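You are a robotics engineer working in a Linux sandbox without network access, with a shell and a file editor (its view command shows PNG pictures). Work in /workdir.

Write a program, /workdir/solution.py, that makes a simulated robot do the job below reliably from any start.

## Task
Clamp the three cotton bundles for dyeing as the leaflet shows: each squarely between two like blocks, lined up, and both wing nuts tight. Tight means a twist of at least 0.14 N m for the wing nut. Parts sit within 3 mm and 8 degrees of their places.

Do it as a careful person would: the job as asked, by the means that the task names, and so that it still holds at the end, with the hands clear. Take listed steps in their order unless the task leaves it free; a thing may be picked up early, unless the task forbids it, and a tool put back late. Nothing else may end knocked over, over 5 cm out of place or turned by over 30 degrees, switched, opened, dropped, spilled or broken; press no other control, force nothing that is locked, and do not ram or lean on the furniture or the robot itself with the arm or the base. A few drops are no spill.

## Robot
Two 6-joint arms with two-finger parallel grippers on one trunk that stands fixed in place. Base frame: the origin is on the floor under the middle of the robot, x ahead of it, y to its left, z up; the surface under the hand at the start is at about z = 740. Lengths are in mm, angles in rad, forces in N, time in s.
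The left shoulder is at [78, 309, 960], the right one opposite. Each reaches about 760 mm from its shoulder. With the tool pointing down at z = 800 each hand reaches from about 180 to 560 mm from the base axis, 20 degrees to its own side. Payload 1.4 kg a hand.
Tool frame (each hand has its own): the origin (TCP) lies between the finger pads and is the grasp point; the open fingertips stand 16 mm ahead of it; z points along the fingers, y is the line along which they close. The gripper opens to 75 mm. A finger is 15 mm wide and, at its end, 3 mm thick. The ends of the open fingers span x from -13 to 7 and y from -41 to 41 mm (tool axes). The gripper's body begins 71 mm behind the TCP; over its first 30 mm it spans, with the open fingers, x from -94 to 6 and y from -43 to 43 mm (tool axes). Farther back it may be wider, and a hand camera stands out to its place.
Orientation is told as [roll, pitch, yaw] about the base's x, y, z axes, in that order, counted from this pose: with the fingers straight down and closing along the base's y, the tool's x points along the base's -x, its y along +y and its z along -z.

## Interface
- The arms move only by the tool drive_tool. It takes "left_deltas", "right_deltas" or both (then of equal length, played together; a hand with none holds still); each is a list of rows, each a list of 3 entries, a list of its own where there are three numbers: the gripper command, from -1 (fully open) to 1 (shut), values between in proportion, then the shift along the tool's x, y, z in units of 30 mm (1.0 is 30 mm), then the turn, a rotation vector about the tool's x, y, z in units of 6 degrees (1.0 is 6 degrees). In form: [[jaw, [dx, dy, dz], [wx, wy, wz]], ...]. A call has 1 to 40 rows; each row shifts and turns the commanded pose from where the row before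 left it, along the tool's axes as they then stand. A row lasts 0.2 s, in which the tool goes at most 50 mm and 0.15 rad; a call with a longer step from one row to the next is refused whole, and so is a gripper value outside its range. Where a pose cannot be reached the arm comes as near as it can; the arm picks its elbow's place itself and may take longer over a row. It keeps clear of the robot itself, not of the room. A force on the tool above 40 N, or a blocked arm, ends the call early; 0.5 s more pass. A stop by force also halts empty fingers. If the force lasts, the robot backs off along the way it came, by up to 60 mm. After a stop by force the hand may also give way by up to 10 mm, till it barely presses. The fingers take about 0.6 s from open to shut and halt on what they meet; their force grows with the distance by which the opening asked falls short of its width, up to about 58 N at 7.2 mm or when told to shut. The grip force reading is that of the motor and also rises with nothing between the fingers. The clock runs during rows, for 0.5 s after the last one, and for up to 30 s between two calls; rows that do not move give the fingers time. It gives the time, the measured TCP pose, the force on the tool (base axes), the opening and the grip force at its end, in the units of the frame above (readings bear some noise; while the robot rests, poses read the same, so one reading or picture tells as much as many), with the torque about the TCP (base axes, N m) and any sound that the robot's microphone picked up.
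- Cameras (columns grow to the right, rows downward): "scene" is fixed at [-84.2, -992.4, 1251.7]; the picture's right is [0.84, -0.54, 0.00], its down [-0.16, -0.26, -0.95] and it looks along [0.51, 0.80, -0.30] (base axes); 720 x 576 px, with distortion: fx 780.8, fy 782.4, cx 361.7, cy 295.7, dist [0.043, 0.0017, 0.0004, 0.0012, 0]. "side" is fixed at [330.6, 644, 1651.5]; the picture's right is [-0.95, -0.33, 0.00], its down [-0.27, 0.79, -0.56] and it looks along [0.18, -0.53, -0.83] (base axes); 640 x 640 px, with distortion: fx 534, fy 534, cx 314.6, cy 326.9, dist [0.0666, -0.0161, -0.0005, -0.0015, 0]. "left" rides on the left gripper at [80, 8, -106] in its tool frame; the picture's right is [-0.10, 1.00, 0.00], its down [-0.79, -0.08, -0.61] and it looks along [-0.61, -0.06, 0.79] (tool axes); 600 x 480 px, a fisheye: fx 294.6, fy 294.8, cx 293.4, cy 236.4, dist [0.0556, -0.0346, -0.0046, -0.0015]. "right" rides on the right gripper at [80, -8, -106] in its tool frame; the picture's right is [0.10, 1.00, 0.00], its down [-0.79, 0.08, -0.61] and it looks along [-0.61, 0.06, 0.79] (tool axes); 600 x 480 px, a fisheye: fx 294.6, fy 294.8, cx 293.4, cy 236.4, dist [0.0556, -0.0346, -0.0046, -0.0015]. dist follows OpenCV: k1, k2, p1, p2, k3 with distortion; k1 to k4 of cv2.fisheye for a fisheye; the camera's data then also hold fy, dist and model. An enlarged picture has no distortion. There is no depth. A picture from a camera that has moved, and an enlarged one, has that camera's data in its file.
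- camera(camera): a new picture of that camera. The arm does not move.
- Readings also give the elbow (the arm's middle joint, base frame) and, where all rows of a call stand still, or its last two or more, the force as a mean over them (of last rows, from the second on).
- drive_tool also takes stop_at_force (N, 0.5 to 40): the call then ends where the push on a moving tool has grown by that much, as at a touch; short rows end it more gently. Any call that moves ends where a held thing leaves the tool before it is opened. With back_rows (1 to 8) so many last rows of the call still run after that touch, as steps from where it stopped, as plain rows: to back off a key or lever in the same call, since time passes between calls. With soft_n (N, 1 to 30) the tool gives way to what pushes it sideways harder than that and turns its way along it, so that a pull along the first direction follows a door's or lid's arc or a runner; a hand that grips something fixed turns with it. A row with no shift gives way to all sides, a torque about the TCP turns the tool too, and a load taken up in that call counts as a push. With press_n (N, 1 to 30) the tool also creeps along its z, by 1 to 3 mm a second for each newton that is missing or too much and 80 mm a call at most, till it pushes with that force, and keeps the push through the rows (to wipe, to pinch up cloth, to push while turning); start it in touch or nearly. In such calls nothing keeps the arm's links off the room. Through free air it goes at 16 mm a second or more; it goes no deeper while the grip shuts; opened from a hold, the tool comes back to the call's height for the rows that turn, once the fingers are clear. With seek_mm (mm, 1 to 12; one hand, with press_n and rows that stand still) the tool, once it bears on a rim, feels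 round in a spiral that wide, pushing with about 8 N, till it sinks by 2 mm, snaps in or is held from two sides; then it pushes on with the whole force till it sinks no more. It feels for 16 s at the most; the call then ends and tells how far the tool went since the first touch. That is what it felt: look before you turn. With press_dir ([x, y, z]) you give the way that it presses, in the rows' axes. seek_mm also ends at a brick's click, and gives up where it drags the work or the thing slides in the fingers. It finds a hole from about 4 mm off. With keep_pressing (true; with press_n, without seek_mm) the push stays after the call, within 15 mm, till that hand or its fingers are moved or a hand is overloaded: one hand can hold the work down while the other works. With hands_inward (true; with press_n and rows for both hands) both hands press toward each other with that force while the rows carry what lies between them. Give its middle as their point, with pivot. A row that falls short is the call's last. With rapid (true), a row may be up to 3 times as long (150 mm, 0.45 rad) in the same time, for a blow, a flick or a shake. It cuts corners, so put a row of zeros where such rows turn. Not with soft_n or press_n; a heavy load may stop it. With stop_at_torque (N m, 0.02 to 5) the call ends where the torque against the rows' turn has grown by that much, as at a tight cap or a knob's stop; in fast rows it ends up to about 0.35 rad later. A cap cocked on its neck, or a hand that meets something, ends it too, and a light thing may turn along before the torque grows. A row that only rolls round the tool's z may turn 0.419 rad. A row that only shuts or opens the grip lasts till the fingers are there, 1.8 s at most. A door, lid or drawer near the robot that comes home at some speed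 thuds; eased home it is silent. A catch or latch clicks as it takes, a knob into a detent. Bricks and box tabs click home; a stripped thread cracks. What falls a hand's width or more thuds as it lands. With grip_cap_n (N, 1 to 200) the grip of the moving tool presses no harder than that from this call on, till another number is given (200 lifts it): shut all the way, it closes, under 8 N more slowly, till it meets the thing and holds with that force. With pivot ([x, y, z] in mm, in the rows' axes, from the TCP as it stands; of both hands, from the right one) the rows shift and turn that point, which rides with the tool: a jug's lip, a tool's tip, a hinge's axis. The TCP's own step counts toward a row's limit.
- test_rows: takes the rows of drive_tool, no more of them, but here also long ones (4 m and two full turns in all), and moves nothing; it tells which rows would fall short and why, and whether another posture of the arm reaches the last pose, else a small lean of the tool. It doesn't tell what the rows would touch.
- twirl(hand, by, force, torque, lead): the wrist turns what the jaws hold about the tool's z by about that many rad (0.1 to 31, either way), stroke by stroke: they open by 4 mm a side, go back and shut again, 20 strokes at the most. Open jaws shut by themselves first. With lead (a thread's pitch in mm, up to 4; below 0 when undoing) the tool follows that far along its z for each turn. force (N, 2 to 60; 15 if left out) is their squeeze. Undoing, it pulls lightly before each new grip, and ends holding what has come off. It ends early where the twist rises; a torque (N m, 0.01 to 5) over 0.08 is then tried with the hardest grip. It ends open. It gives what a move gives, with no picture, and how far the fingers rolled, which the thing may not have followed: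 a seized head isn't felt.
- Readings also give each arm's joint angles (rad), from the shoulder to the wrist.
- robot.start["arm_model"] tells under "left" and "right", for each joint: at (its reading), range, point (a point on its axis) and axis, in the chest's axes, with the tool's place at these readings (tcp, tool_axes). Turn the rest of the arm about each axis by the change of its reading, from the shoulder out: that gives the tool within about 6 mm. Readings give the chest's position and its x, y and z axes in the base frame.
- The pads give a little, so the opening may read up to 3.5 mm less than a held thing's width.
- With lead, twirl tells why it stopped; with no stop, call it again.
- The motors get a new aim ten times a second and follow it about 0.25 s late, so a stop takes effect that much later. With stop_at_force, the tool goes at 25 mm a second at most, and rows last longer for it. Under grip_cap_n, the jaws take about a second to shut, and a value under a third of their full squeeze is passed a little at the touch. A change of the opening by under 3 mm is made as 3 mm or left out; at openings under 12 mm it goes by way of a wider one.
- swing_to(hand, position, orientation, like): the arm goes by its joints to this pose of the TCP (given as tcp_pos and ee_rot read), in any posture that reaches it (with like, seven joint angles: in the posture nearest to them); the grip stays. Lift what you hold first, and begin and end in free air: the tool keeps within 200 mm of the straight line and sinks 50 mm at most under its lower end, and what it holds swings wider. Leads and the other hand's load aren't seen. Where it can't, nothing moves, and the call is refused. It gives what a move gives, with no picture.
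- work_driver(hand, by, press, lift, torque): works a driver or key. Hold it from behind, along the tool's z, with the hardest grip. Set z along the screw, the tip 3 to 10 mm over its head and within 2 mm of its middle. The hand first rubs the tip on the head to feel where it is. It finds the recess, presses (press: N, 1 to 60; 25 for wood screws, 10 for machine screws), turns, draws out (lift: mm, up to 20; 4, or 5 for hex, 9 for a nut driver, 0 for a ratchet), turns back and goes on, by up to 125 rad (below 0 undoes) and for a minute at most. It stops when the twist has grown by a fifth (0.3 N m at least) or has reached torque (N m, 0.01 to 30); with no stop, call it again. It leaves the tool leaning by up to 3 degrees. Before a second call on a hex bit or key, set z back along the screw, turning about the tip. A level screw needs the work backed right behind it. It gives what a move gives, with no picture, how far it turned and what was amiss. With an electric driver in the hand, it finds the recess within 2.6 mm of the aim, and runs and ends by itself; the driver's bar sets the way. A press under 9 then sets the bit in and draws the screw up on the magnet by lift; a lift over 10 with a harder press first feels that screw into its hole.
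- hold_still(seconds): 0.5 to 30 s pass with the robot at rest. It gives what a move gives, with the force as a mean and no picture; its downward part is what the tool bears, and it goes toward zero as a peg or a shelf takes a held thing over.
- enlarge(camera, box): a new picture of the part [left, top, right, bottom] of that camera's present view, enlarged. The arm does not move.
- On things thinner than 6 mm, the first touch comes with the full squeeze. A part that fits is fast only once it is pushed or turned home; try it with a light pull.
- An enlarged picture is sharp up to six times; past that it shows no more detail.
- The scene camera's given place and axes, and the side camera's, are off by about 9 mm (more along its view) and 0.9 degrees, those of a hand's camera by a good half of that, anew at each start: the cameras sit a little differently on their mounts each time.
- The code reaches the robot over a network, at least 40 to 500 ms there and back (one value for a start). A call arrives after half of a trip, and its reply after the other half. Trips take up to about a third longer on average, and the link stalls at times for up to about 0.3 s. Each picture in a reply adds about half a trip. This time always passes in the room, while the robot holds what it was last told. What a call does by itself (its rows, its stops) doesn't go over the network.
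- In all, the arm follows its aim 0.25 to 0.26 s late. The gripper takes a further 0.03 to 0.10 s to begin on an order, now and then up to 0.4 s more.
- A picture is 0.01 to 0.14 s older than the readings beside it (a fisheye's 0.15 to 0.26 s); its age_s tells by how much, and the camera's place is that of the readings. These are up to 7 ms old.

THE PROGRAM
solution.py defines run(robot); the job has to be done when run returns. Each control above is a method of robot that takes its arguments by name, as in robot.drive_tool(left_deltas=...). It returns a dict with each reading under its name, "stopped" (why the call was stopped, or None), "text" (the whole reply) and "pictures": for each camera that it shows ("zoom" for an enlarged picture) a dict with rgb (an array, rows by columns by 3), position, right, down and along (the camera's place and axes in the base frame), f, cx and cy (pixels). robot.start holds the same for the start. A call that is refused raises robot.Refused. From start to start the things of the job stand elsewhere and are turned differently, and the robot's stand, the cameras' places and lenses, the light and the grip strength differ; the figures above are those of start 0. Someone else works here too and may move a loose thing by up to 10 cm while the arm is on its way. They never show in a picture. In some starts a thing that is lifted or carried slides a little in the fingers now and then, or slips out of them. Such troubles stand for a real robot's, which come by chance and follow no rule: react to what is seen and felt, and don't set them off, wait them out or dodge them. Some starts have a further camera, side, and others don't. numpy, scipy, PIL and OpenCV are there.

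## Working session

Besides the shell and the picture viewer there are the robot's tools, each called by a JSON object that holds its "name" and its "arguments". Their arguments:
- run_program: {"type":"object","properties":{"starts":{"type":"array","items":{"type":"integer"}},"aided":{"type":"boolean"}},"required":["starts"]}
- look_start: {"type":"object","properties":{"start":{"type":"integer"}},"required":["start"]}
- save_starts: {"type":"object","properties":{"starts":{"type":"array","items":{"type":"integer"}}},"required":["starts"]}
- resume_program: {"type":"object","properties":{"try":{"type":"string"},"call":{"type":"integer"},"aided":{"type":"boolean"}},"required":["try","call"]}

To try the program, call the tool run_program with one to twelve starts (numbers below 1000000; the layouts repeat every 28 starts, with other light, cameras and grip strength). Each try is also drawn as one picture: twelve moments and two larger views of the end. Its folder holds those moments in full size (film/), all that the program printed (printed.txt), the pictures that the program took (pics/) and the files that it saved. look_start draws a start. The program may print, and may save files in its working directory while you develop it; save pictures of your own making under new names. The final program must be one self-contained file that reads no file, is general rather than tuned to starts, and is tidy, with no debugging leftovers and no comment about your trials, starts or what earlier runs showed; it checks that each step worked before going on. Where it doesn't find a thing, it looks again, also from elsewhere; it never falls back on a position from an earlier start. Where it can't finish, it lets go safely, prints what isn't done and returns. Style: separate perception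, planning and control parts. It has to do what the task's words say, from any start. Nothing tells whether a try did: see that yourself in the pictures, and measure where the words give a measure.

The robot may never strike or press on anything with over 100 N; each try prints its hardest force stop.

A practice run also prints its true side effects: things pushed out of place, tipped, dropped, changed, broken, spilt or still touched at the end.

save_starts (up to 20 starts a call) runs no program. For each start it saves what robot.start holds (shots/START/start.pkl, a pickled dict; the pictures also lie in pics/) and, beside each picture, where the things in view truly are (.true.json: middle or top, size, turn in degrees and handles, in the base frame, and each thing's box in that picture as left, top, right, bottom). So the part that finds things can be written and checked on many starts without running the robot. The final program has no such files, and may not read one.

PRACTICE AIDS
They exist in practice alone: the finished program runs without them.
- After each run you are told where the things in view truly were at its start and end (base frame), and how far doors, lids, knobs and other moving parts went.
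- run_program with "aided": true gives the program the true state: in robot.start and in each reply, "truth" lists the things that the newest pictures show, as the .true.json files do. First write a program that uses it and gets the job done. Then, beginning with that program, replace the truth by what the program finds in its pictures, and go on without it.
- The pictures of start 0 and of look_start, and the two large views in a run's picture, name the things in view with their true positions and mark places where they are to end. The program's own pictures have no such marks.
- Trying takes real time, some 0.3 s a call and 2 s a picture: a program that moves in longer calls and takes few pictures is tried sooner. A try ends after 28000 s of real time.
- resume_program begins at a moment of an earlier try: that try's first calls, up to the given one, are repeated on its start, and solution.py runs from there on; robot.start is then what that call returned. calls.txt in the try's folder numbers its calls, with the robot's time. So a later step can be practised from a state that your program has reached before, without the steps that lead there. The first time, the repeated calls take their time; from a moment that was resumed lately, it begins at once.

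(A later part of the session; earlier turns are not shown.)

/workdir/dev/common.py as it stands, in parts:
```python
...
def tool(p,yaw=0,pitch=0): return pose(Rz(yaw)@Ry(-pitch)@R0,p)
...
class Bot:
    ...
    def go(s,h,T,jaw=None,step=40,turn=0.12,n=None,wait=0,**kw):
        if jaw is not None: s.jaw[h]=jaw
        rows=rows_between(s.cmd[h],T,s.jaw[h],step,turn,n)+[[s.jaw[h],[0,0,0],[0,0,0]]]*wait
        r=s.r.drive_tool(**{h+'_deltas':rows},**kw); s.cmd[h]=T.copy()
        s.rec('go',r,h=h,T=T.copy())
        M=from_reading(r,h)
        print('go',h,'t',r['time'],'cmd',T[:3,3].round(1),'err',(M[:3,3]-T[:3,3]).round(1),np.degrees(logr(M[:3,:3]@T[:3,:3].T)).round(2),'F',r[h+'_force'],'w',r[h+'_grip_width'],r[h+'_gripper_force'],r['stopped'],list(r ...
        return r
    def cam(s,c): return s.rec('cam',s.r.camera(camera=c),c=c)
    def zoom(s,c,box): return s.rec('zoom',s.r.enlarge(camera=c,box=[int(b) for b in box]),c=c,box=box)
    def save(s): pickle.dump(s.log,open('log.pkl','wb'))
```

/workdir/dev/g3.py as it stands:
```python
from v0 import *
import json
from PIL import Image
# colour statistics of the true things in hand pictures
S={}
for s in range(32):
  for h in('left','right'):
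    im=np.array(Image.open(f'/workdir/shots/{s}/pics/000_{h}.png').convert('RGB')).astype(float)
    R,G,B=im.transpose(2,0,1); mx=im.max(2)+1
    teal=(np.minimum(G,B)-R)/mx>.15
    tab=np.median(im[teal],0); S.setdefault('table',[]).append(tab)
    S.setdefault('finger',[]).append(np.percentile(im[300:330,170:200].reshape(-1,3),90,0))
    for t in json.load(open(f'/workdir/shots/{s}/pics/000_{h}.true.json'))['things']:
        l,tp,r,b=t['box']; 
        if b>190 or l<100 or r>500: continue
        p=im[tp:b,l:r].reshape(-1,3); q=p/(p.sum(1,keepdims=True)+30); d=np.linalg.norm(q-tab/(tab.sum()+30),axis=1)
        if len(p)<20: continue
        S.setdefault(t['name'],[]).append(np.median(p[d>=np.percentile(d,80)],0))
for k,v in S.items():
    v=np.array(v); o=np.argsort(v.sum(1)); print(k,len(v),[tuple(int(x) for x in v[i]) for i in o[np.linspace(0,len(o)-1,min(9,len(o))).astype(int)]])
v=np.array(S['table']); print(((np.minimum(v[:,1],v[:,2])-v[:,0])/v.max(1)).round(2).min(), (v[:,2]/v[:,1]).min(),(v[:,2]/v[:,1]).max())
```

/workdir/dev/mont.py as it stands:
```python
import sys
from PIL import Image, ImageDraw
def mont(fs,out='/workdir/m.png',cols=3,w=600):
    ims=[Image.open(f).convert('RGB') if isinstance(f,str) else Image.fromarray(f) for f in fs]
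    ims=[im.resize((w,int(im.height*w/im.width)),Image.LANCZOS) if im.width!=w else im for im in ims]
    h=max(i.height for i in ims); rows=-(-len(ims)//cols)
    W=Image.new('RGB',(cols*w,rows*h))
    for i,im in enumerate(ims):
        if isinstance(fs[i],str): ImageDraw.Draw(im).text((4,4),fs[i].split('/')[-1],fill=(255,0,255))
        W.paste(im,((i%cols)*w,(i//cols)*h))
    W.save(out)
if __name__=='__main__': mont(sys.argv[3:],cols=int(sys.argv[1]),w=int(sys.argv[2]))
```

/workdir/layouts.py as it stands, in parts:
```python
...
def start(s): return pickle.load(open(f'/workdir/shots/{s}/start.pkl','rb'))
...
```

```bash
cd /workdir/dev; sed -i "s/l,tp,r,b=t\['box'\]; /l,tp,r,b=t.get('box',[0,0,0,999])/" g3.py; python3 g3.py
```

```text
table 64 [(67, 121, 120), (89, 139, 136), (93, 146, 137), (98, 151, 149), (107, 156, 149), (109, 162, 159), (103, 164, 172), (108, 176, 181), (178, 245, 237)]
finger 64 [(11, 15, 12), (12, 25, 23), (23, 25, 24), (25, 28, 27), (28, 33, 33), (36, 35, 30), (37, 38, 36), (43, 46, 44), (110, 172, 171)]
wing nut 36 [(48, 57, 52), (64, 66, 65), (76, 77, 70), (82, 87, 86), (90, 92, 88), (95, 97, 90), (104, 110, 106), (120, 119, 118), (158, 157, 149)]
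round resist block 14 [(176, 30, 33), (192, 30, 31), (195, 39, 37), (197, 37, 38), (205, 37, 39), (201, 40, 41), (206, 45, 46), (212, 44, 48), (213, 49, 53)]
square resist block 14 [(214, 202, 71), (216, 208, 88), (234, 215, 80), (227, 213, 92), (220, 217, 101), (246, 219, 81), (248, 224, 84), (252, 233, 97), (252, 245, 114)]
triangle resist block 17 [(10, 29, 75), (34, 69, 151), (35, 75, 163), (39, 80, 165), (38, 79, 177), (45, 84, 171), (41, 86, 184), (41, 89, 196), (63, 113, 205)]
folded cotton bundle 4 [(232, 235, 236), (250, 239, 230), (239, 242, 240), (255, 254, 252)]
0.22 0.92 1.083969465648855
```

```bash
cd /workdir
cat > dev/e3.py <<'E'
def proj(p,P):
    d=np.array(P)-p['position']; z=d@p['along']; return np.array([p['f']*(d@p['right'])/z+p['cx'],p['f']*(d@p['down'])/z+p['cy']]),p['f']/z
def run(robot):
    b=Bot(robot); rad=np.radians; h='right'
    sc=robot.start['pictures']['scene']
    try:
        for hh in('left','right'):
            for j in(-1,-.4,.2,1,-1):
                b.go(hh,b.cmd[hh],jaw=j,wait=4); b.zoom(hh,[150,150,450,390])
        p=np.array([400,-200,sc['position'][2]*0+900]); d=p-sc['position']; a=np.arctan2(d[1],d[0])
        for yaw,j in((a-np.pi/2,-1),(a,-1),(a,0.2)):
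            T=tool(p,yaw,0); b.go(h,T,jaw=j,wait=4)
            c,k=proj(sc,p+[0,0,40]+30*np.array([np.cos(yaw),np.sin(yaw),0])); b.zoom('scene',[*(c-k*75),*(c+k*75)])
            c,k=proj(sc,p+[0,0,90]); b.zoom('scene',[*(c-k*160),*(c+k*160)])
        for t in robot.start['truth']:
            if 'nut' in t['name']:
                c,k=proj(sc,t['centre']); b.zoom('scene',[*(c-k*50),*(c+k*50)])
        n=[t for t in robot.start['truth'] if 'nut' in t['name']][0]; c=np.array(n['centre'][:2]); y=rad(n['yaw']); az=np.arctan2(c[1]+300,c[0]-60)
        for k in range(4):
            yy=y+k*np.pi/4; yy=az+(yy-az+np.pi/2)%np.pi-np.pi/2
            b.go(h,tool([*c,830],yy),jaw=-1); b.go(h,tool([*c,785],yy),wait=2); b.zoom(h,[220,80,380,240]); b.go(h,tool([*c,830],yy))
    finally: b.save()
E
sed -i "s/^        print('go',h/        s.p('go',h/; s/^    def cam(s,c)/    def p(s,*a): print(*a,file=open('log.txt','a'))\n    def cam(s,c)/" dev/common.py; cat dev/common.py dev/e3.py > solution.py
```

```text
(no output)
```

{"name": "run_program", "arguments": {"starts": [14], "aided": true}}

```text
start 14: the program ran to its end; ended at 47 s after 47 calls; force stops 0; side effects: none; picture: runs/006_start14/film.png
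truly, at the start (base frame, mm): dye clamp base middle [484.0, 130.0, 784.0], turned -89.0 degrees; round resist block middle [378.0, 336.0, 748.0], turned -125.0 degrees; round resist block middle [561.0, 388.0, 748.0], turned -130.0 degrees; folded cotton bundle middle [385.0, -4.0, 750.0], turned -141.0 degrees; square resist block middle [354.0, 459.0, 748.0], turned -100.0 degrees; square resist block middle [462.0, 441.0, 748.0], turned 115.0 degrees; folded cotton bundle middle [484.0, -184.0, 750.0], turned 21.0 degrees; triangle resist block middle [350.0, 542.0, 748.0], turned -82.0 degrees; triangle resist block middle [459.0, 345.0, 748.0], turned -80.0 degrees; folded cotton bundle middle [478.0, -306.0, 750.0], turned -68.0 degrees; clamp bar middle [599.0, -47.0, 746.0], turned 86.0 degrees; wing nut middle [393.0, -134.0, 750.0], turned 46.0 degrees; wing nut middle [307.0, -91.0, 750.0], turned 179.0 degrees
truly, at the end (base frame, mm): dye clamp base middle [484.0, 130.0, 784.0], turned -89.0 degrees; round resist block middle [378.0, 336.0, 748.0], turned -125.0 degrees; round resist block middle [561.0, 388.0, 748.0], turned -130.0 degrees; folded cotton bundle middle [385.0, -4.0, 750.0], turned -141.0 degrees; square resist block middle [354.0, 459.0, 748.0], turned -100.0 degrees; square resist block middle [462.0, 441.0, 748.0], turned 115.0 degrees; folded cotton bundle middle [484.0, -184.0, 750.0], turned 21.0 degrees; triangle resist block middle [350.0, 542.0, 748.0], turned -82.0 degrees; triangle resist block middle [459.0, 345.0, 748.0], turned -80.0 degrees; folded cotton bundle middle [478.0, -306.0, 750.0], turned -68.0 degrees; clamp bar middle [599.0, -47.0, 746.0], turned 86.0 degrees; wing nut middle [393.0, -134.0, 750.0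], turned 46.0 degrees; wing nut middle [307.0, -91.0, 750.0], turned 179.0 degrees; dye clamp leaflet middle [804.0, 60.0, 873.0], turned -89.0 degrees
```

```bash
cd /workdir; d=$(ls -d runs/* | tail -1); f=($(ls $d/pics/*zoom.png)); echo ${#f[@]}; python3 dev/mont.py 3 660 ${f[@]:10:6}
```

```text
22
```

View /workdir/m.png

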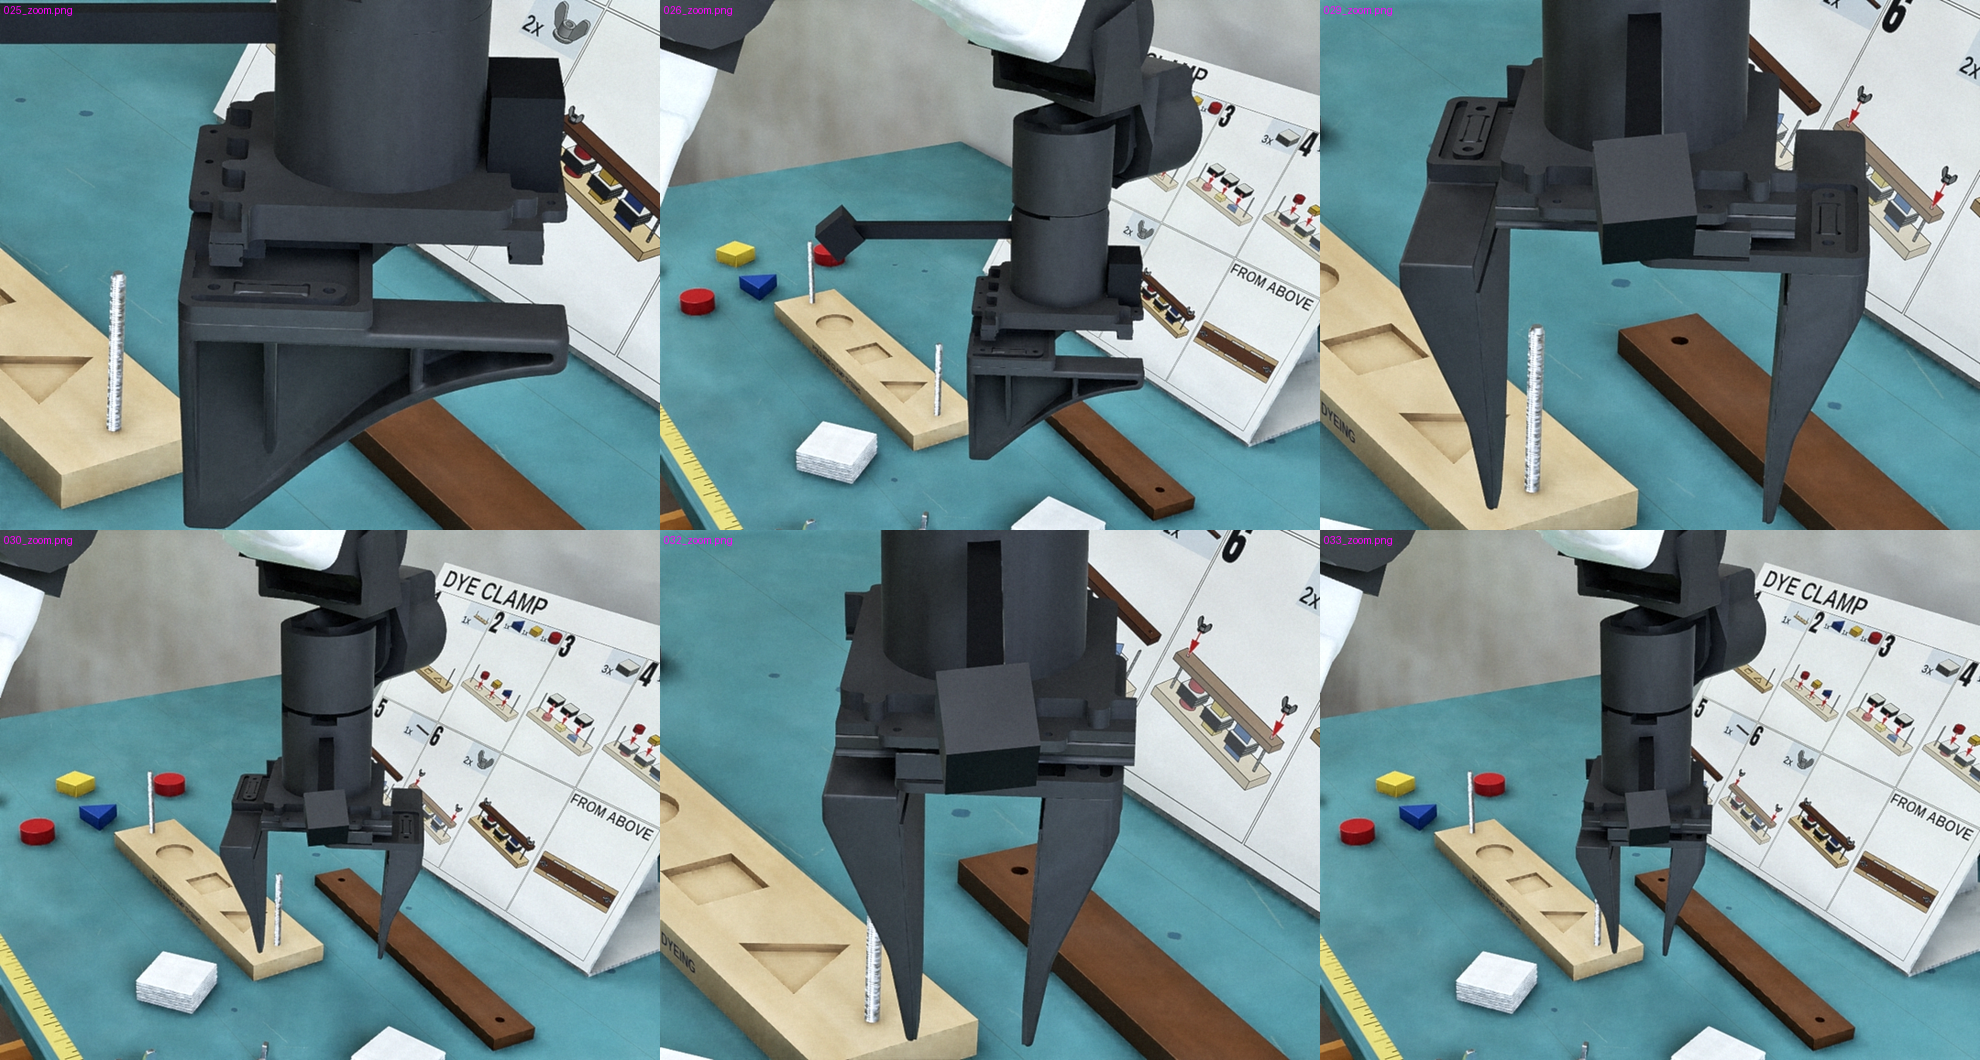

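```bash
cd /workdir; d=$(ls -d runs/* | tail -1); f=($(ls $d/pics/*zoom.png)); python3 dev/mont.py 4 490 ${f[@]:16:6} ${f[0]} ${f[2]}
```

```text
(no output)
```

View /workdir/m.png

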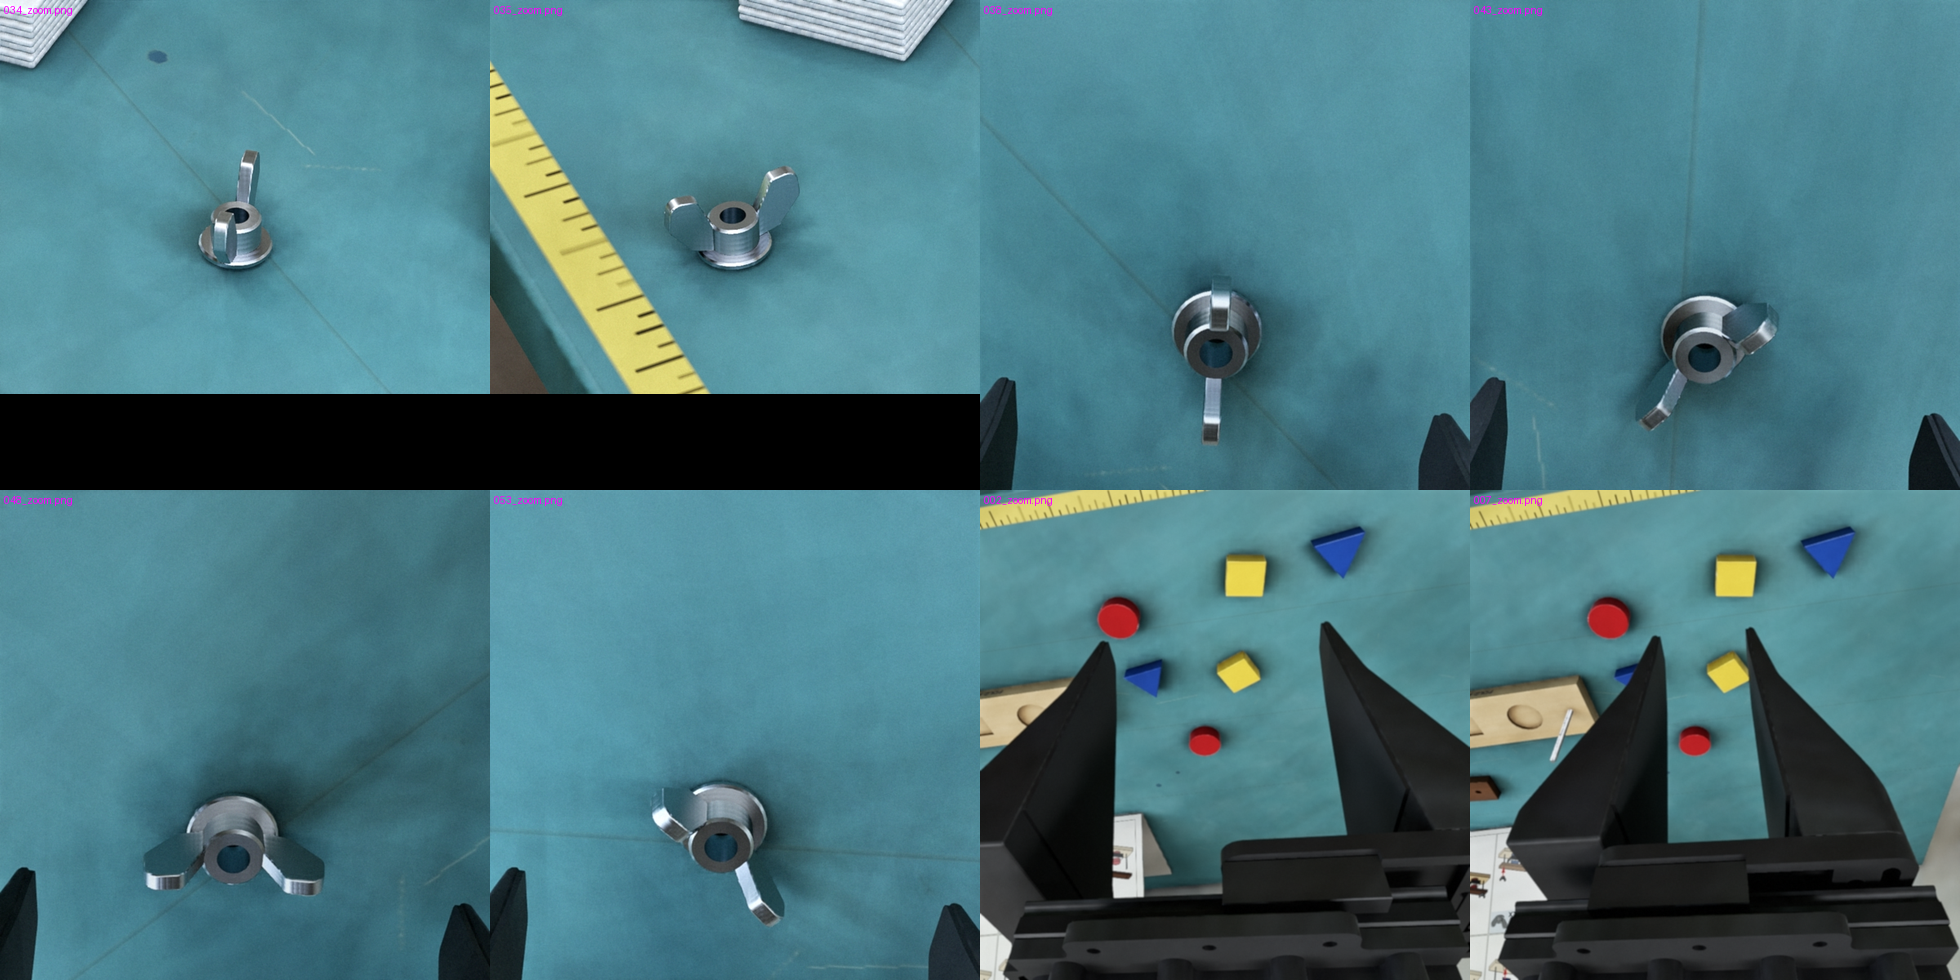

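```bash
cd /workdir/dev; cat > p0_geometry.py <<'E'
"""Clamp three cotton bundles between like resist blocks, as the dye clamp's leaflet shows.

The file has five parts: geometry, shapes of the parts, perception, planning and control,
and the job itself.  Lengths are in mm, angles in rad; a pose is a 4 x 4 matrix.
"""
import itertools
import math
from dataclasses import dataclass, field

import cv2
import numpy as np
from scipy.ndimage import gaussian_filter1d
from scipy.spatial import ConvexHull
from scipy.spatial.transform import Rotation

# ======================================================================================
# Geometry
# ======================================================================================

TABLE_Z = 740.0
DEG = math.pi / 180
FINGERS_DOWN = np.diag([-1.0, 1.0, -1.0])


def rotation(vector):
    return cv2.Rodrigues(np.asarray(vector, float))[0]


def rotation_vector(matrix):
    return Rotation.from_matrix(matrix).as_rotvec()


def pose(rot=None, position=(0, 0, 0)):
    out = np.eye(4)
    if rot is not None:
        out[:3, :3] = rot
    out[:3, 3] = position
    return out


def shift(x=0.0, y=0.0, z=0.0):
    return pose(None, (x, y, z))


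def turn(x=0.0, y=0.0, z=0.0):
    return pose(rotation((x, y, z)))


def level_pose(x, y, z, yaw):
    return pose(rotation((0, 0, yaw)), (x, y, z))


def tool_pose(position, yaw, pitch=0.0):
    """The tool heading along yaw, its fingers raised forward from straight down by pitch."""
    return pose(rotation((0, 0, yaw)) @ rotation((0, -pitch, 0)) @ FINGERS_DOWN, position)


def inverse(t):
    return pose(t[:3, :3].T, -t[:3, :3].T @ t[:3, 3])


def apply(t, points):
    return np.asarray(points, float) @ t[:3, :3].T + t[:3, 3]


def twist_pose(twist):
    return pose(rotation(twist[3:]), twist[:3])


def twist_between(a, b):
    """The shift and turn, in a's axes, that lead from pose a to pose b."""
    step = inverse(a) @ b
    return np.r_[step[:3, 3], rotation_vector(step[:3, :3])]


def blend(a, b, share):
    return a @ twist_pose(twist_between(a, b) * share)


def yaw_of(t):
    return math.atan2(t[1, 0], t[0, 0])


def tilt_of(t):
    return math.acos(min(1.0, abs(t[2, 2])))


def wrap(angle, period=2 * math.pi):
    return (angle + period / 2) % period - period / 2


def heading(yaw):
    return np.array([math.cos(yaw), math.sin(yaw), 0.0])


def length(vector):
    return float(np.linalg.norm(vector))


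def unit(vectors):
    return vectors / (np.linalg.norm(vectors, axis=-1, keepdims=True) + 1e-12)

E
cat > p1_shapes.py <<'E'

# ======================================================================================
# Shapes
# ======================================================================================

class Solid:
    """A convex body with sample points along its edges."""

    def __init__(self, vertices, spacing=2.5):
        self.vertices = np.asarray(vertices, float)
        hull = ConvexHull(self.vertices)
        self.planes = np.unique(hull.equations.round(5), axis=0)
        points, tangents, normals = [], [], []
        for face, (corners, neighbours) in enumerate(zip(hull.simplices, hull.neighbors)):
            for k, other in enumerate(neighbours):
                pair = hull.equations[[face, other], :3]
                if other < face or pair[0] @ pair[1] > 0.99999:
                    continue
                a, b = self.vertices[np.delete(corners, k)]
                count = max(1, round(length(b - a) / spacing))
                points += [a + (b - a) * (i + 0.5) / count for i in range(count)]
                tangents += [unit(b - a)] * count
                normals += [pair] * count
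        self.points, self.tangents, self.normals = map(np.array, (points, tangents, normals))
        self.sharp = (self.normals[:, 0] * self.normals[:, 1]).sum(1) < 0.6

    def depth(self, points):
        """How far the points lie inside; negative outside."""
        return -(points @ self.planes[:, :3].T + self.planes[:, 3]).max(-1)

    def hides(self, eye, points, margin=-0.2):
        """Which of the lines of sight from the eye to the points pass through the body."""
        at_eye = self.planes[:, :3] @ eye + self.planes[:, 3] - margin
        slope = (points - eye) @ self.planes[:, :3].T
        cross = -at_eye / np.where(np.abs(slope) < 1e-9, 1e-9, slope)
        enter = np.where(slope < 0, cross, 0).max(1)
        leave = np.where(slope >= 0, cross, 1).min(1)
        return enter < np.minimum(leave, 1)


def polygon(corners, radius, centre=(0, 0), phase=0.0):
    angles = phase + np.arange(corners) * 2 * math.pi / corners
    return np.c_[np.cos(angles), np.sin(angles)] * radius + centre


def circle(radius, centre=(0, 0), corners=32):
    return polygon(corners, radius * (1 + 4 / corners ** 2), centre)


def rectangle(x, y):
    return np.array([(x, y), (-x, y), (-x, -y), (x, -y)]) / 2


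def triangle(side, centre=(0, 0)):
    return polygon(3, side / math.sqrt(3), centre, math.pi / 2)


def prism(outline, bottom, top, spacing=2.5):
    return Solid([(*corner, z) for corner in outline for z in (bottom, top)], spacing)


def rim(outline, z, spacing=2.5):
    """Points and tangents along the rim of a recess in an upper face."""
    solid = prism(outline, z - 5, z, spacing)
    on_top = solid.points[:, 2] > z - 1e-6
    return solid.points[on_top], solid.tangents[on_top]


@dataclass
class Shape:
    """A kind of part.  Its origin is the middle of its underside."""
    name: str
    solids: list
    height: float
    symmetry: float                      # the least turn about z that leaves it alike; 0 for any
    rims: list = field(default_factory=list)
    coloured: int = 1                    # so many of the solids have the part's own colour

    def edges(self, eye):
        """The edge points seen from the eye, their tangents, and outward ways on the outline."""
        points, tangents, outward = [], [], []
        for index, solid in enumerate(self.solids):
            facing = np.einsum('nk,nfk->nf', unit(eye - solid.points), solid.normals)
            outline = (facing > 0).sum(1) == 1
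            seen = outline | (solid.sharp & (facing.min(1) > 0.08))
            points.append(solid.points[seen])
            tangents.append(solid.tangents[seen])
            outward.append((solid.normals.sum(1) * outline[:, None])[seen] * (index < self.coloured))
        for rim_points, rim_tangents in self.rims:
            points.append(rim_points)
            tangents.append(rim_tangents)
            outward.append(np.zeros_like(rim_points))
        points, tangents, outward = map(np.vstack, (points, tangents, outward))
        seen = np.ones(len(points), bool)
        if len(self.solids) > 1:
            seen = ~self.hides(eye, points)
        return points[seen], tangents[seen], outward[seen]

    def hides(self, eye, points, margin=-0.2):
        return np.any([solid.hides(eye, points, margin) for solid in self.solids], axis=0)

    def depth(self, points):
        return np.max([solid.depth(points) for solid in self.solids], axis=0)

    @property
    def corners(self):
        return np.vstack([solid.vertices for solid in self.solids])

    @property
    def radius(self):
        return float(np.linalg.norm(self.corners[:, :2], axis=1).max())


BOARD_TOP, POCKET_FLOOR = 18.0, 14.0
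STUD_X, STUD_TOP, STUD_RADIUS = 130.0, 87.5, 3.0
POCKET_X = {'round': -76.0, 'square': 0.0, 'triangle': 76.0}
WING_OUTLINE = [(5.5, 2.5), (12.0, 5.0), (18.0, 13.0), (18.0, 17.0), (15.5, 20.0), (11.5, 19.5), (5.5, 10.0)]

BASE = Shape(
    'base',
    [prism(rectangle(300, 72), 0, BOARD_TOP, 5)]
    + [prism(circle(STUD_RADIUS, (x, 0), 12), BOARD_TOP, STUD_TOP, 4) for x in (-STUD_X, STUD_X)],
    STUD_TOP, 2 * math.pi,
    [rim(circle(19.6, (POCKET_X['round'], 0)), BOARD_TOP),
     rim(rectangle(34.4, 34.4), BOARD_TOP, 3.5),
     rim(triangle(45.4, (POCKET_X['triangle'], -3.0)), BOARD_TOP, 3.5)])
BLOCKS = {
    'round': Shape('round', [prism(circle(19), 0, 16)], 16, 0.0),
    'square': Shape('square', [prism(rectangle(33, 33), 0, 16)], 16, math.pi / 2),
    'triangle': Shape('triangle', [prism(triangle(43.3), 0, 16)], 16, 2 * math.pi / 3)}
BUNDLE = Shape('bundle', [prism(rectangle(52, 52), 0, 20, 3)], 20, math.pi / 2)
BAR = Shape('bar', [prism(rectangle(300, 40), 0, 12, 4)], 12, math.pi,
            [rim(circle(3.6, (x, 0), 16), 12) for x in (-STUD_X, STUD_X)])
NUT = Shape(
    'nut',
    [prism(circle(9.5), 0, 2.0), prism(circle(6.3, corners=24), 2.0, 10.0, 1.6)]
    + [Solid([(side * x, y, z) for x, z in WING_OUTLINE for y in (-1.6, 1.6)], 1.6) for side in (-1, 1)],
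    20, math.pi, [rim(circle(3.0, corners=24), 10.0)], coloured=0)

E
cat > p2_vision.py <<'E'

# ======================================================================================
# Perception
# ======================================================================================

def ramp(value, low, high):
    return np.clip((value - low) / (high - low), 0, 1)


def colour_share(rgb, name):
    """How much each pixel looks like the named kind of part, or like the table (0 to 1)."""
    r, g, b = np.moveaxis(rgb, -1, 0)
    top = rgb.max(-1) + 8
    if name == 'table':
        return ramp((np.minimum(g, b) - r) / top, 0.08, 0.20) * ramp((b - g) / top, 0.36, 0.24)
    if name == 'round':
        return ramp((r - g) / top, 0.15, 0.45) * ramp((g - b) / (np.abs(r - b) + 8), 0.22, 0.12)
    if name == 'square':
        return ramp((np.minimum(r, g) - b) / top, 0.28, 0.42) * ramp((r - g) / top, 0.32, 0.22)
    if name == 'triangle':
        return ramp((b - np.maximum(r, g)) / top, 0.16, 0.34)
    if name == 'bundle':
        return ramp((top - 8 - rgb.min(-1)) / top, 0.22, 0.10) * ramp(top, 70, 110)
    if name == 'bar':
        return ramp((r - g) / top, 0.03, 0.18) * ramp((g - b) / (np.abs(r - b) + 4), 0.03, 0.13)
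    if name == 'base':
        return ramp((r - g) / top, -0.14, -0.04) * ramp(top, 50, 80)
    return 1 - colour_share(rgb, 'table')


def sample(image, uv):
    uv = np.ascontiguousarray(uv, np.float32)
    return cv2.remap(image, uv[..., 0], uv[..., 1], cv2.INTER_LINEAR, borderMode=cv2.BORDER_REPLICATE)


class View:
    """A picture with its lens.  Whatever stands in `screens` hides the things behind it."""

    def __init__(self, picture):
        self.rgb = np.asarray(picture['rgb'], np.float32)
        self.focal = np.array([picture['f'], picture.get('fy', picture['f'])])
        self.centre = np.array([picture['cx'], picture['cy']])
        self.fisheye = picture['dist'] if picture.get('model') == 'fisheye' else None
        self.size = np.array(self.rgb.shape[1::-1])
        axes = np.column_stack([picture['right'], picture['down'], picture['along']])
        self.pose = pose(Rotation.from_matrix(axes).as_matrix(), picture['position'])
        self.screens = []                # (shape, pose in the camera's frame, margin)
        self._shares = {}

    def _fisheye_radius(self, angle):
        return angle * np.polyval([*self.fisheye[::-1], 1.0], angle * angle)

    def pixels(self, points):
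        """Pixels of points given in the camera's frame."""
        if self.fisheye is None:
            return points[..., :2] / np.maximum(points[..., 2:], 1e-3) * self.focal + self.centre
        radius = np.hypot(points[..., 0], points[..., 1]) + 1e-9
        angle = np.minimum(np.arctan2(radius, points[..., 2]), 1.25)
        return points[..., :2] * (self._fisheye_radius(angle) / radius)[..., None] * self.focal + self.centre

    def rays(self, uv):
        flat = (np.asarray(uv, float) - self.centre) / self.focal
        if self.fisheye is None:
            return unit(np.concatenate([flat, np.ones_like(flat[..., :1])], -1))
        angles = np.linspace(0, 1.25, 200)
        angle = np.interp(np.linalg.norm(flat, axis=-1), self._fisheye_radius(angles), angles)
        return np.concatenate([unit(flat) * np.sin(angle)[..., None], np.cos(angle)[..., None]], -1)

    def shows(self, points, border=4):
        """Which of the points in the camera's frame lie in the picture and are not hidden."""
        uv = self.pixels(points)
        seen = ((uv >= border) & (uv < self.size - border)).all(1) & (unit(points)[:, 2] > 0.5)
        for shape, place, margin in self.screens:
            back = inverse(place)
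            seen &= ~shape.hides(back[:3, 3], apply(back, points), margin)
        return seen

    def share(self, name):
        if name not in self._shares:
            self._shares[name] = colour_share(cv2.GaussianBlur(self.rgb, (0, 0), 0.8), name)
        return self._shares[name]


@dataclass
class Edges:
    """The edge points of a shape that a view shows; normals point outward on the outline."""
    points: np.ndarray
    uv: np.ndarray
    normals: np.ndarray
    outline: np.ndarray
    shown: float                         # their share of all the edges that face the camera


def project_edges(view, shape, place):
    points, tangents, outward = shape.edges(inverse(place)[:3, 3])
    seen = view.shows(apply(place, points))
    points, tangents, outward = points[seen], tangents[seen], outward[seen]
    uv = view.pixels(apply(place, points))
    along = unit(view.pixels(apply(place, points + 0.1 * tangents)) - uv)
    normals = along[:, ::-1] * (1, -1)
    side = ((view.pixels(apply(place, points + 0.1 * outward)) - uv) * normals).sum(1)
    normals[side < 0] *= -1
    return Edges(points, uv, normals, outward.any(1), float(seen.mean()))


def edge_strength(view, uv, normals, offsets):
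    """The rate of the colour's change along each normal, at evenly spaced offsets."""
    line = uv[:, None] + normals[:, None] * offsets[:, None]
    along = (normals[:, ::-1] * (1, -1))[:, None]
    profile = sum(sample(view.rgb, line + k * along) for k in (-1.2, 0, 1.2)) / 3
    step = offsets[1] - offsets[0]
    slope = gaussian_filter1d(profile, 0.8 / step, axis=1, order=1) / step
    return np.linalg.norm(slope, axis=2) * np.sqrt(150 / (profile.max(2) + 25))


def find_edges(view, shape, edges, reach):
    """The offset along its normal to the picture's edge for each edge point, and its weight."""
    offsets = np.arange(-reach - 2, reach + 2.01, 0.5)
    strength = edge_strength(view, edges.uv, edges.normals, offsets)
    peaks = (strength >= np.roll(strength, 1, 1)) & (strength > np.roll(strength, -1, 1))
    peaks &= np.abs(offsets) <= reach
    merit = np.minimum(strength, 12 + 0.25 * strength) * peaks
    if edges.outline.any():
        line = edges.uv[:, None] + edges.normals[:, None] * offsets[:, None]
        inner, outer = (sample(view.share(shape.name), line + k * edges.normals[:, None]) for k in (-2.5, 2.5))
        merit *= np.where(edges.outline[:, None], 0.3 + np.clip(inner - outer, -0.25, 0.7), 1)
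    best = np.argmax(merit * np.exp(-(offsets / reach) ** 2), axis=1).clip(1, len(offsets) - 2)
    rows = np.arange(len(best))
    a, b, c = (strength[rows, best + k] for k in (-1, 0, 1))
    fine = np.clip(0.5 * (a - c) / np.minimum(a - 2 * b + c, -1e-6), -1, 1)
    return offsets[best] + 0.5 * fine, ramp(merit[rows, best], 1.5, 8)


@dataclass
class Fit:
    place: np.ndarray                    # the shape's pose in the camera's frame
    support: float                       # the share of its edge points that lie on an edge
    shown: float
    information: np.ndarray              # of a small twist in the shape's own frame


def edge_jacobian(view, edges, place):
    uv = view.pixels(apply(place, edges.points))
    slopes = np.stack([((view.pixels(apply(place, edges.points + 0.05 * axis)) - uv) * edges.normals).sum(1)
                       for axis in np.eye(3)], 1) / 0.05
    return uv, np.hstack([slopes, np.cross(edges.points, slopes)])


def refine(view, shape, place, spread, anchor=None, reaches=(6, 4, 2.5, 2)):
    """Fit the shape's edges to the picture's; `spread` is the doubt about `anchor`, in its axes."""
    anchor = place if anchor is None else anchor
    prior = np.diag(1 / np.square(spread))
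    for reach in reaches:
        edges = project_edges(view, shape, place)
        if len(edges.uv) < 12:
            return Fit(place, 0.0, edges.shown, prior * 0)
        offsets, weights = find_edges(view, shape, edges, reach)
        targets = edges.uv + offsets[:, None] * edges.normals
        for scale in (0.6 * reach, 0.3 * reach, 0.25 * reach):
            uv, jacobian = edge_jacobian(view, edges, place)
            misses = ((targets - uv) * edges.normals).sum(1)
            weighted = jacobian * (weights / (1 + (misses / scale) ** 2))[:, None]
            information = weighted.T @ jacobian
            step = np.linalg.solve(information + prior, weighted.T @ misses + prior @ twist_between(place, anchor))
            place = place @ twist_pose(step)
    close = np.exp(-(misses / (1.0 + view.focal[0] / 1500)) ** 2)
    return Fit(place, float(np.mean(weights * close)), edges.shown, information)


def slide_to_match(view, shape, place, reach):
    """Slide the shape across the picture by up to `reach` pixels; gives the best score and pose."""
    edges = project_edges(view, shape, place)
    if len(edges.uv) < 12:
        return -1.0, place
    some = slice(None, None, max(1, len(edges.uv) // 110))
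    uv, normals, outline = edges.uv[some], edges.normals[some], edges.outline[some]
    step = max(1.0, reach / 20)
    grid = np.arange(-reach, reach + 0.01, step)
    slides = np.stack(np.meshgrid(grid, grid), -1).reshape(-1, 2)
    at = uv[:, None] + slides
    gap = (1.0 + step) * normals[:, None]
    across = np.linalg.norm(sample(view.rgb, at + gap) - sample(view.rgb, at - gap), axis=2)
    gap = gap[..., ::-1] * (1, -1)
    along = np.linalg.norm(sample(view.rgb, at + gap) - sample(view.rgb, at - gap), axis=2)
    score = ramp(across - along, 4, 40).mean(0)
    if outline.any():
        at, gap = at[outline], (2.0 + step) * normals[outline, None]
        share = view.share(shape.name)
        score += (sample(share, at - gap) - sample(share, at + gap)).mean(0)
    score *= 1 - 0.1 * (slides ** 2).sum(1) / reach ** 2
    best = int(np.argmax(score))
    middle = uv.mean(0)
    before, after = view.rays([middle, middle + slides[best]])
    distance = length(apply(place, edges.points).mean(0))
    return float(score[best]), shift(*(after - before) * distance) @ place


def match(view, shape, guesses, reach, spread, keep=3):
    """The best fit of the shape from several guesses of its pose in the camera's frame."""
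    slid = sorted((slide_to_match(view, shape, guess, reach) for guess in guesses), key=lambda s: -s[0])
    fits = [refine(view, shape, place, spread) for _, place in slid[:keep]]
    return max(fits, key=lambda fit: fit.support)

E
cat > lib.py <<'E'
import glob,os,pickle,sys
_d=os.path.dirname(os.path.abspath(__file__))
for _f in sorted(glob.glob(_d+'/p[0-9]_*.py')): exec(compile(open(_f).read(),_f,'exec'))
from mont import mont
sys.path.insert(0,'/workdir')
np.set_printoptions(precision=2,suppress=True,linewidth=200)
def overlay(view,items,S=2,crop=None):
    im=cv2.resize(view.rgb.astype(np.uint8),None,fx=S,fy=S,interpolation=cv2.INTER_CUBIC); allp=[]
    for shape,place in items:
        e=project_edges(view,shape,place); allp.append(e.uv)
        for p,o in zip(e.uv,e.outline): cv2.circle(im,tuple(int(round(x*16)) for x in (p+.5)*S-.5),14,(255,0,255) if o else (0,255,0),-1,cv2.LINE_AA,4)
    if crop and len(np.vstack(allp)):
        p=np.vstack(allp)*S; c=(p.min(0)+p.max(0))/2; r=(p.max(0)-p.min(0)).max()/2+crop
        im=cv2.getRectSubPix(im,(int(2*r),int(2*r)),tuple(c))
    return im
def true_pose(t): return level_pose(t['centre'][0],t['centre'][1],t['foot_top_z'][0],t['yaw']*DEG)
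def reading_pose(r,h): return pose(Rotation.from_euler('xyz',r[h+'_ee_rot']).as_matrix()@FINGERS_DOWN,r[h+'_tcp_pos'])
E
cat > g4.py <<'E'
from lib import *
out={}
ims=[]
for s in (0,7,22):
    L=pickle.load(open(f'/workdir/runs/005_start{s}/log.pkl','rb')); res=[]
    for i,(k,a,r) in enumerate(L[:98]):
        if k=='go': last=r; continue
        v=View(list(r['pictures'].values())[0])
        tb=[t for t in r['truth'] if 'base' in t['name']]
        B=true_pose(tb[0]) if tb else B
        g=inverse(v.pose)@B
        gs=[g@turn(z=a*DEG)@shift(z=z) for a in(-4,0,4) for z in(-10,0,10)]
        f=match(v,BASE,gs,40*v.focal[0]/294,[30,30,30,.1,.1,.1])
        f=refine(v,BASE,f.place,[30,30,30,.1,.1,.1])
        C=B@inverse(f.place)
        d=np.r_[C[:3,3]-v.pose[:3,3],rotation_vector(C[:3,:3]@v.pose[:3,:3].T)/DEG]
        if s==22: print(s,i,k,round(f.support,2),round(f.shown,2),d)
        res.append((k,v,f,B,last))
        if k=='zoom' and len(ims)<6 and s!=7 and i%2: ims.append(overlay(v,[(BASE,f.place)]))
    out[s]=res
pickle.dump(out,open('cal.pkl','wb'))
mont(ims,cols=3,w=660)
E
time python3 g4.py
```

```text
22 1 cam 0.26 0.96 [-19.83 -41.06 -15.95   5.87  -1.69   8.84]
22 2 zoom 0.22 0.83 [-12.4  -18.11   7.14  -0.43   1.68   5.87]
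22 5 cam 0.28 0.84 [ 2.74 -2.94 10.04 -2.    5.46  2.58]
22 8 cam 0.77 0.69 [  7.95 -12.1    8.34  -1.74   1.11   8.71]
22 11 cam 0.31 1.0 [-5.24  2.04  8.81 -1.45  1.38  4.81]
22 12 zoom 0.32 0.98 [-6.99  3.06  9.29 -1.66  1.21  4.86]
22 15 cam 0.86 0.57 [ 16.98 -14.82  10.88  -0.92   2.87   9.06]
22 18 cam 0.35 0.72 [  1.21 -14.85  -4.78  -0.77  -1.1    7.47]
22 21 cam 0.52 1.0 [  3.75 -10.34  11.27  -1.43   2.86   7.49]
22 22 zoom 0.34 0.96 [-2.55 -5.1  10.58 -2.52  1.27  6.08]
22 25 cam 0.86 0.91 [19.76 -1.29 10.04 -0.66  2.64  9.13]
22 28 cam 0.31 0.83 [  0.21 -38.63  -8.11   3.3   -0.03   8.26]
22 31 cam 0.42 1.0 [-11.9   -3.31   5.27  -3.52   0.06   6.44]
22 32 zoom 0.31 1.0 [ 3.35  1.97  9.16 -3.46  2.13  3.23]
22 35 cam 0.84 0.69 [ 10.44 -12.11  10.19  -2.55   2.82   8.36]
22 38 cam 0.91 0.63 [-16.41  18.68  -1.85  -1.95   5.66   8.47]
22 41 cam 0.52 0.99 [-6.12  2.11  7.42 -0.48  3.79  8.4 ]
22 42 zoom 0.34 1.0 [ 6.9   2.62  8.6  -0.39  5.13  5.83]
22 45 cam 0.52 0.97 [-3.32  2.6   7.14 -1.21  4.91  7.8 ]
22 48 cam 0.92 0.77 [-18.23  16.71   3.93  -1.46   4.24   9.11]
22 51 cam 0.88 0.78 [-12.04  25.44  -5.05  -1.91   5.17   8.94]
22 52 zoom 0.83 0.88 [-11.32  25.16  -3.53  -1.66   5.29   8.89]
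22 55 cam 0.34 1.0 [  0.96 -23.82   5.21   0.59   1.24   7.87]
22 58 cam 0.88 0.62 [-13.97  23.25  -1.19  -0.96   5.93   8.49]
22 61 cam 0.73 1.0 [  7.91 -11.64  15.55  -1.19   3.29   8.93]
22 62 zoom 0.3 1.0 [-2.89 -6.03 12.08 -2.07  1.28  7.19]
22 65 cam 0.34 1.0 [ 1.46  1.81  9.3  -1.68  2.88  4.45]
22 68 cam 0.28 0.9 [-30.18 -44.79  -0.09   4.74  -3.49   6.03]
22 71 cam 0.38 0.83 [-8.47  7.36  7.65 -2.37  4.05  4.63]
22 72 zoom 0.23 0.8 [-8.28  1.64 10.83 -0.98  3.09  3.48]
22 75 cam 0.85 0.8 [21.14 -5.07 12.77 -1.17  3.53  9.11]
22 77 cam 0.86 0.8 [16.32 -3.1  13.01 -1.61  2.13  9.12]
22 79 cam 0.84 0.8 [24.28 -5.45 13.08 -0.97  4.28  9.09]
22 81 cam 0.86 0.8 [15.72 -3.95 13.   -1.66  2.1   9.04]
22 83 cam 0.58 0.8 [22.05 -1.93 13.73 -1.47  3.73  8.99]
22 85 cam 0.87 0.8 [18.94 -2.72 12.56 -1.44  2.71  9.19]
22 87 cam 0.85 0.8 [18.49 -2.8  12.9  -1.5   2.58  9.07]
22 89 cam 0.86 0.8 [16.32 -3.23 12.51 -1.58  2.02  9.08]
22 91 cam 0.86 0.8 [16.62 -2.99 12.68 -1.59  2.19  9.2 ]
22 93 cam 0.83 0.8 [25.48 -5.58 13.8  -0.78  4.5   9.27]
22 95 cam 0.85 0.8 [15.41 -3.59 12.04 -1.58  1.99  9.22]
22 97 cam 0.84 0.8 [16.   -3.04 12.81 -1.61  2.06  9.25]Traceback (most recent call last):
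  File "/workdir/dev/g4.py", line 22, in <module>
    mont(ims,cols=3,w=660)
    ~~~~^^^^^^^^^^^^^^^^^^
  File "/workdir/dev/mont.py", line 6, in mont
    h=max(i.height for i in ims); rows=-(-len(ims)//cols)
ValueError: max() iterable argument is empty

real	1m53.402s
user	1m32.655s
sys	0m32.297s
```

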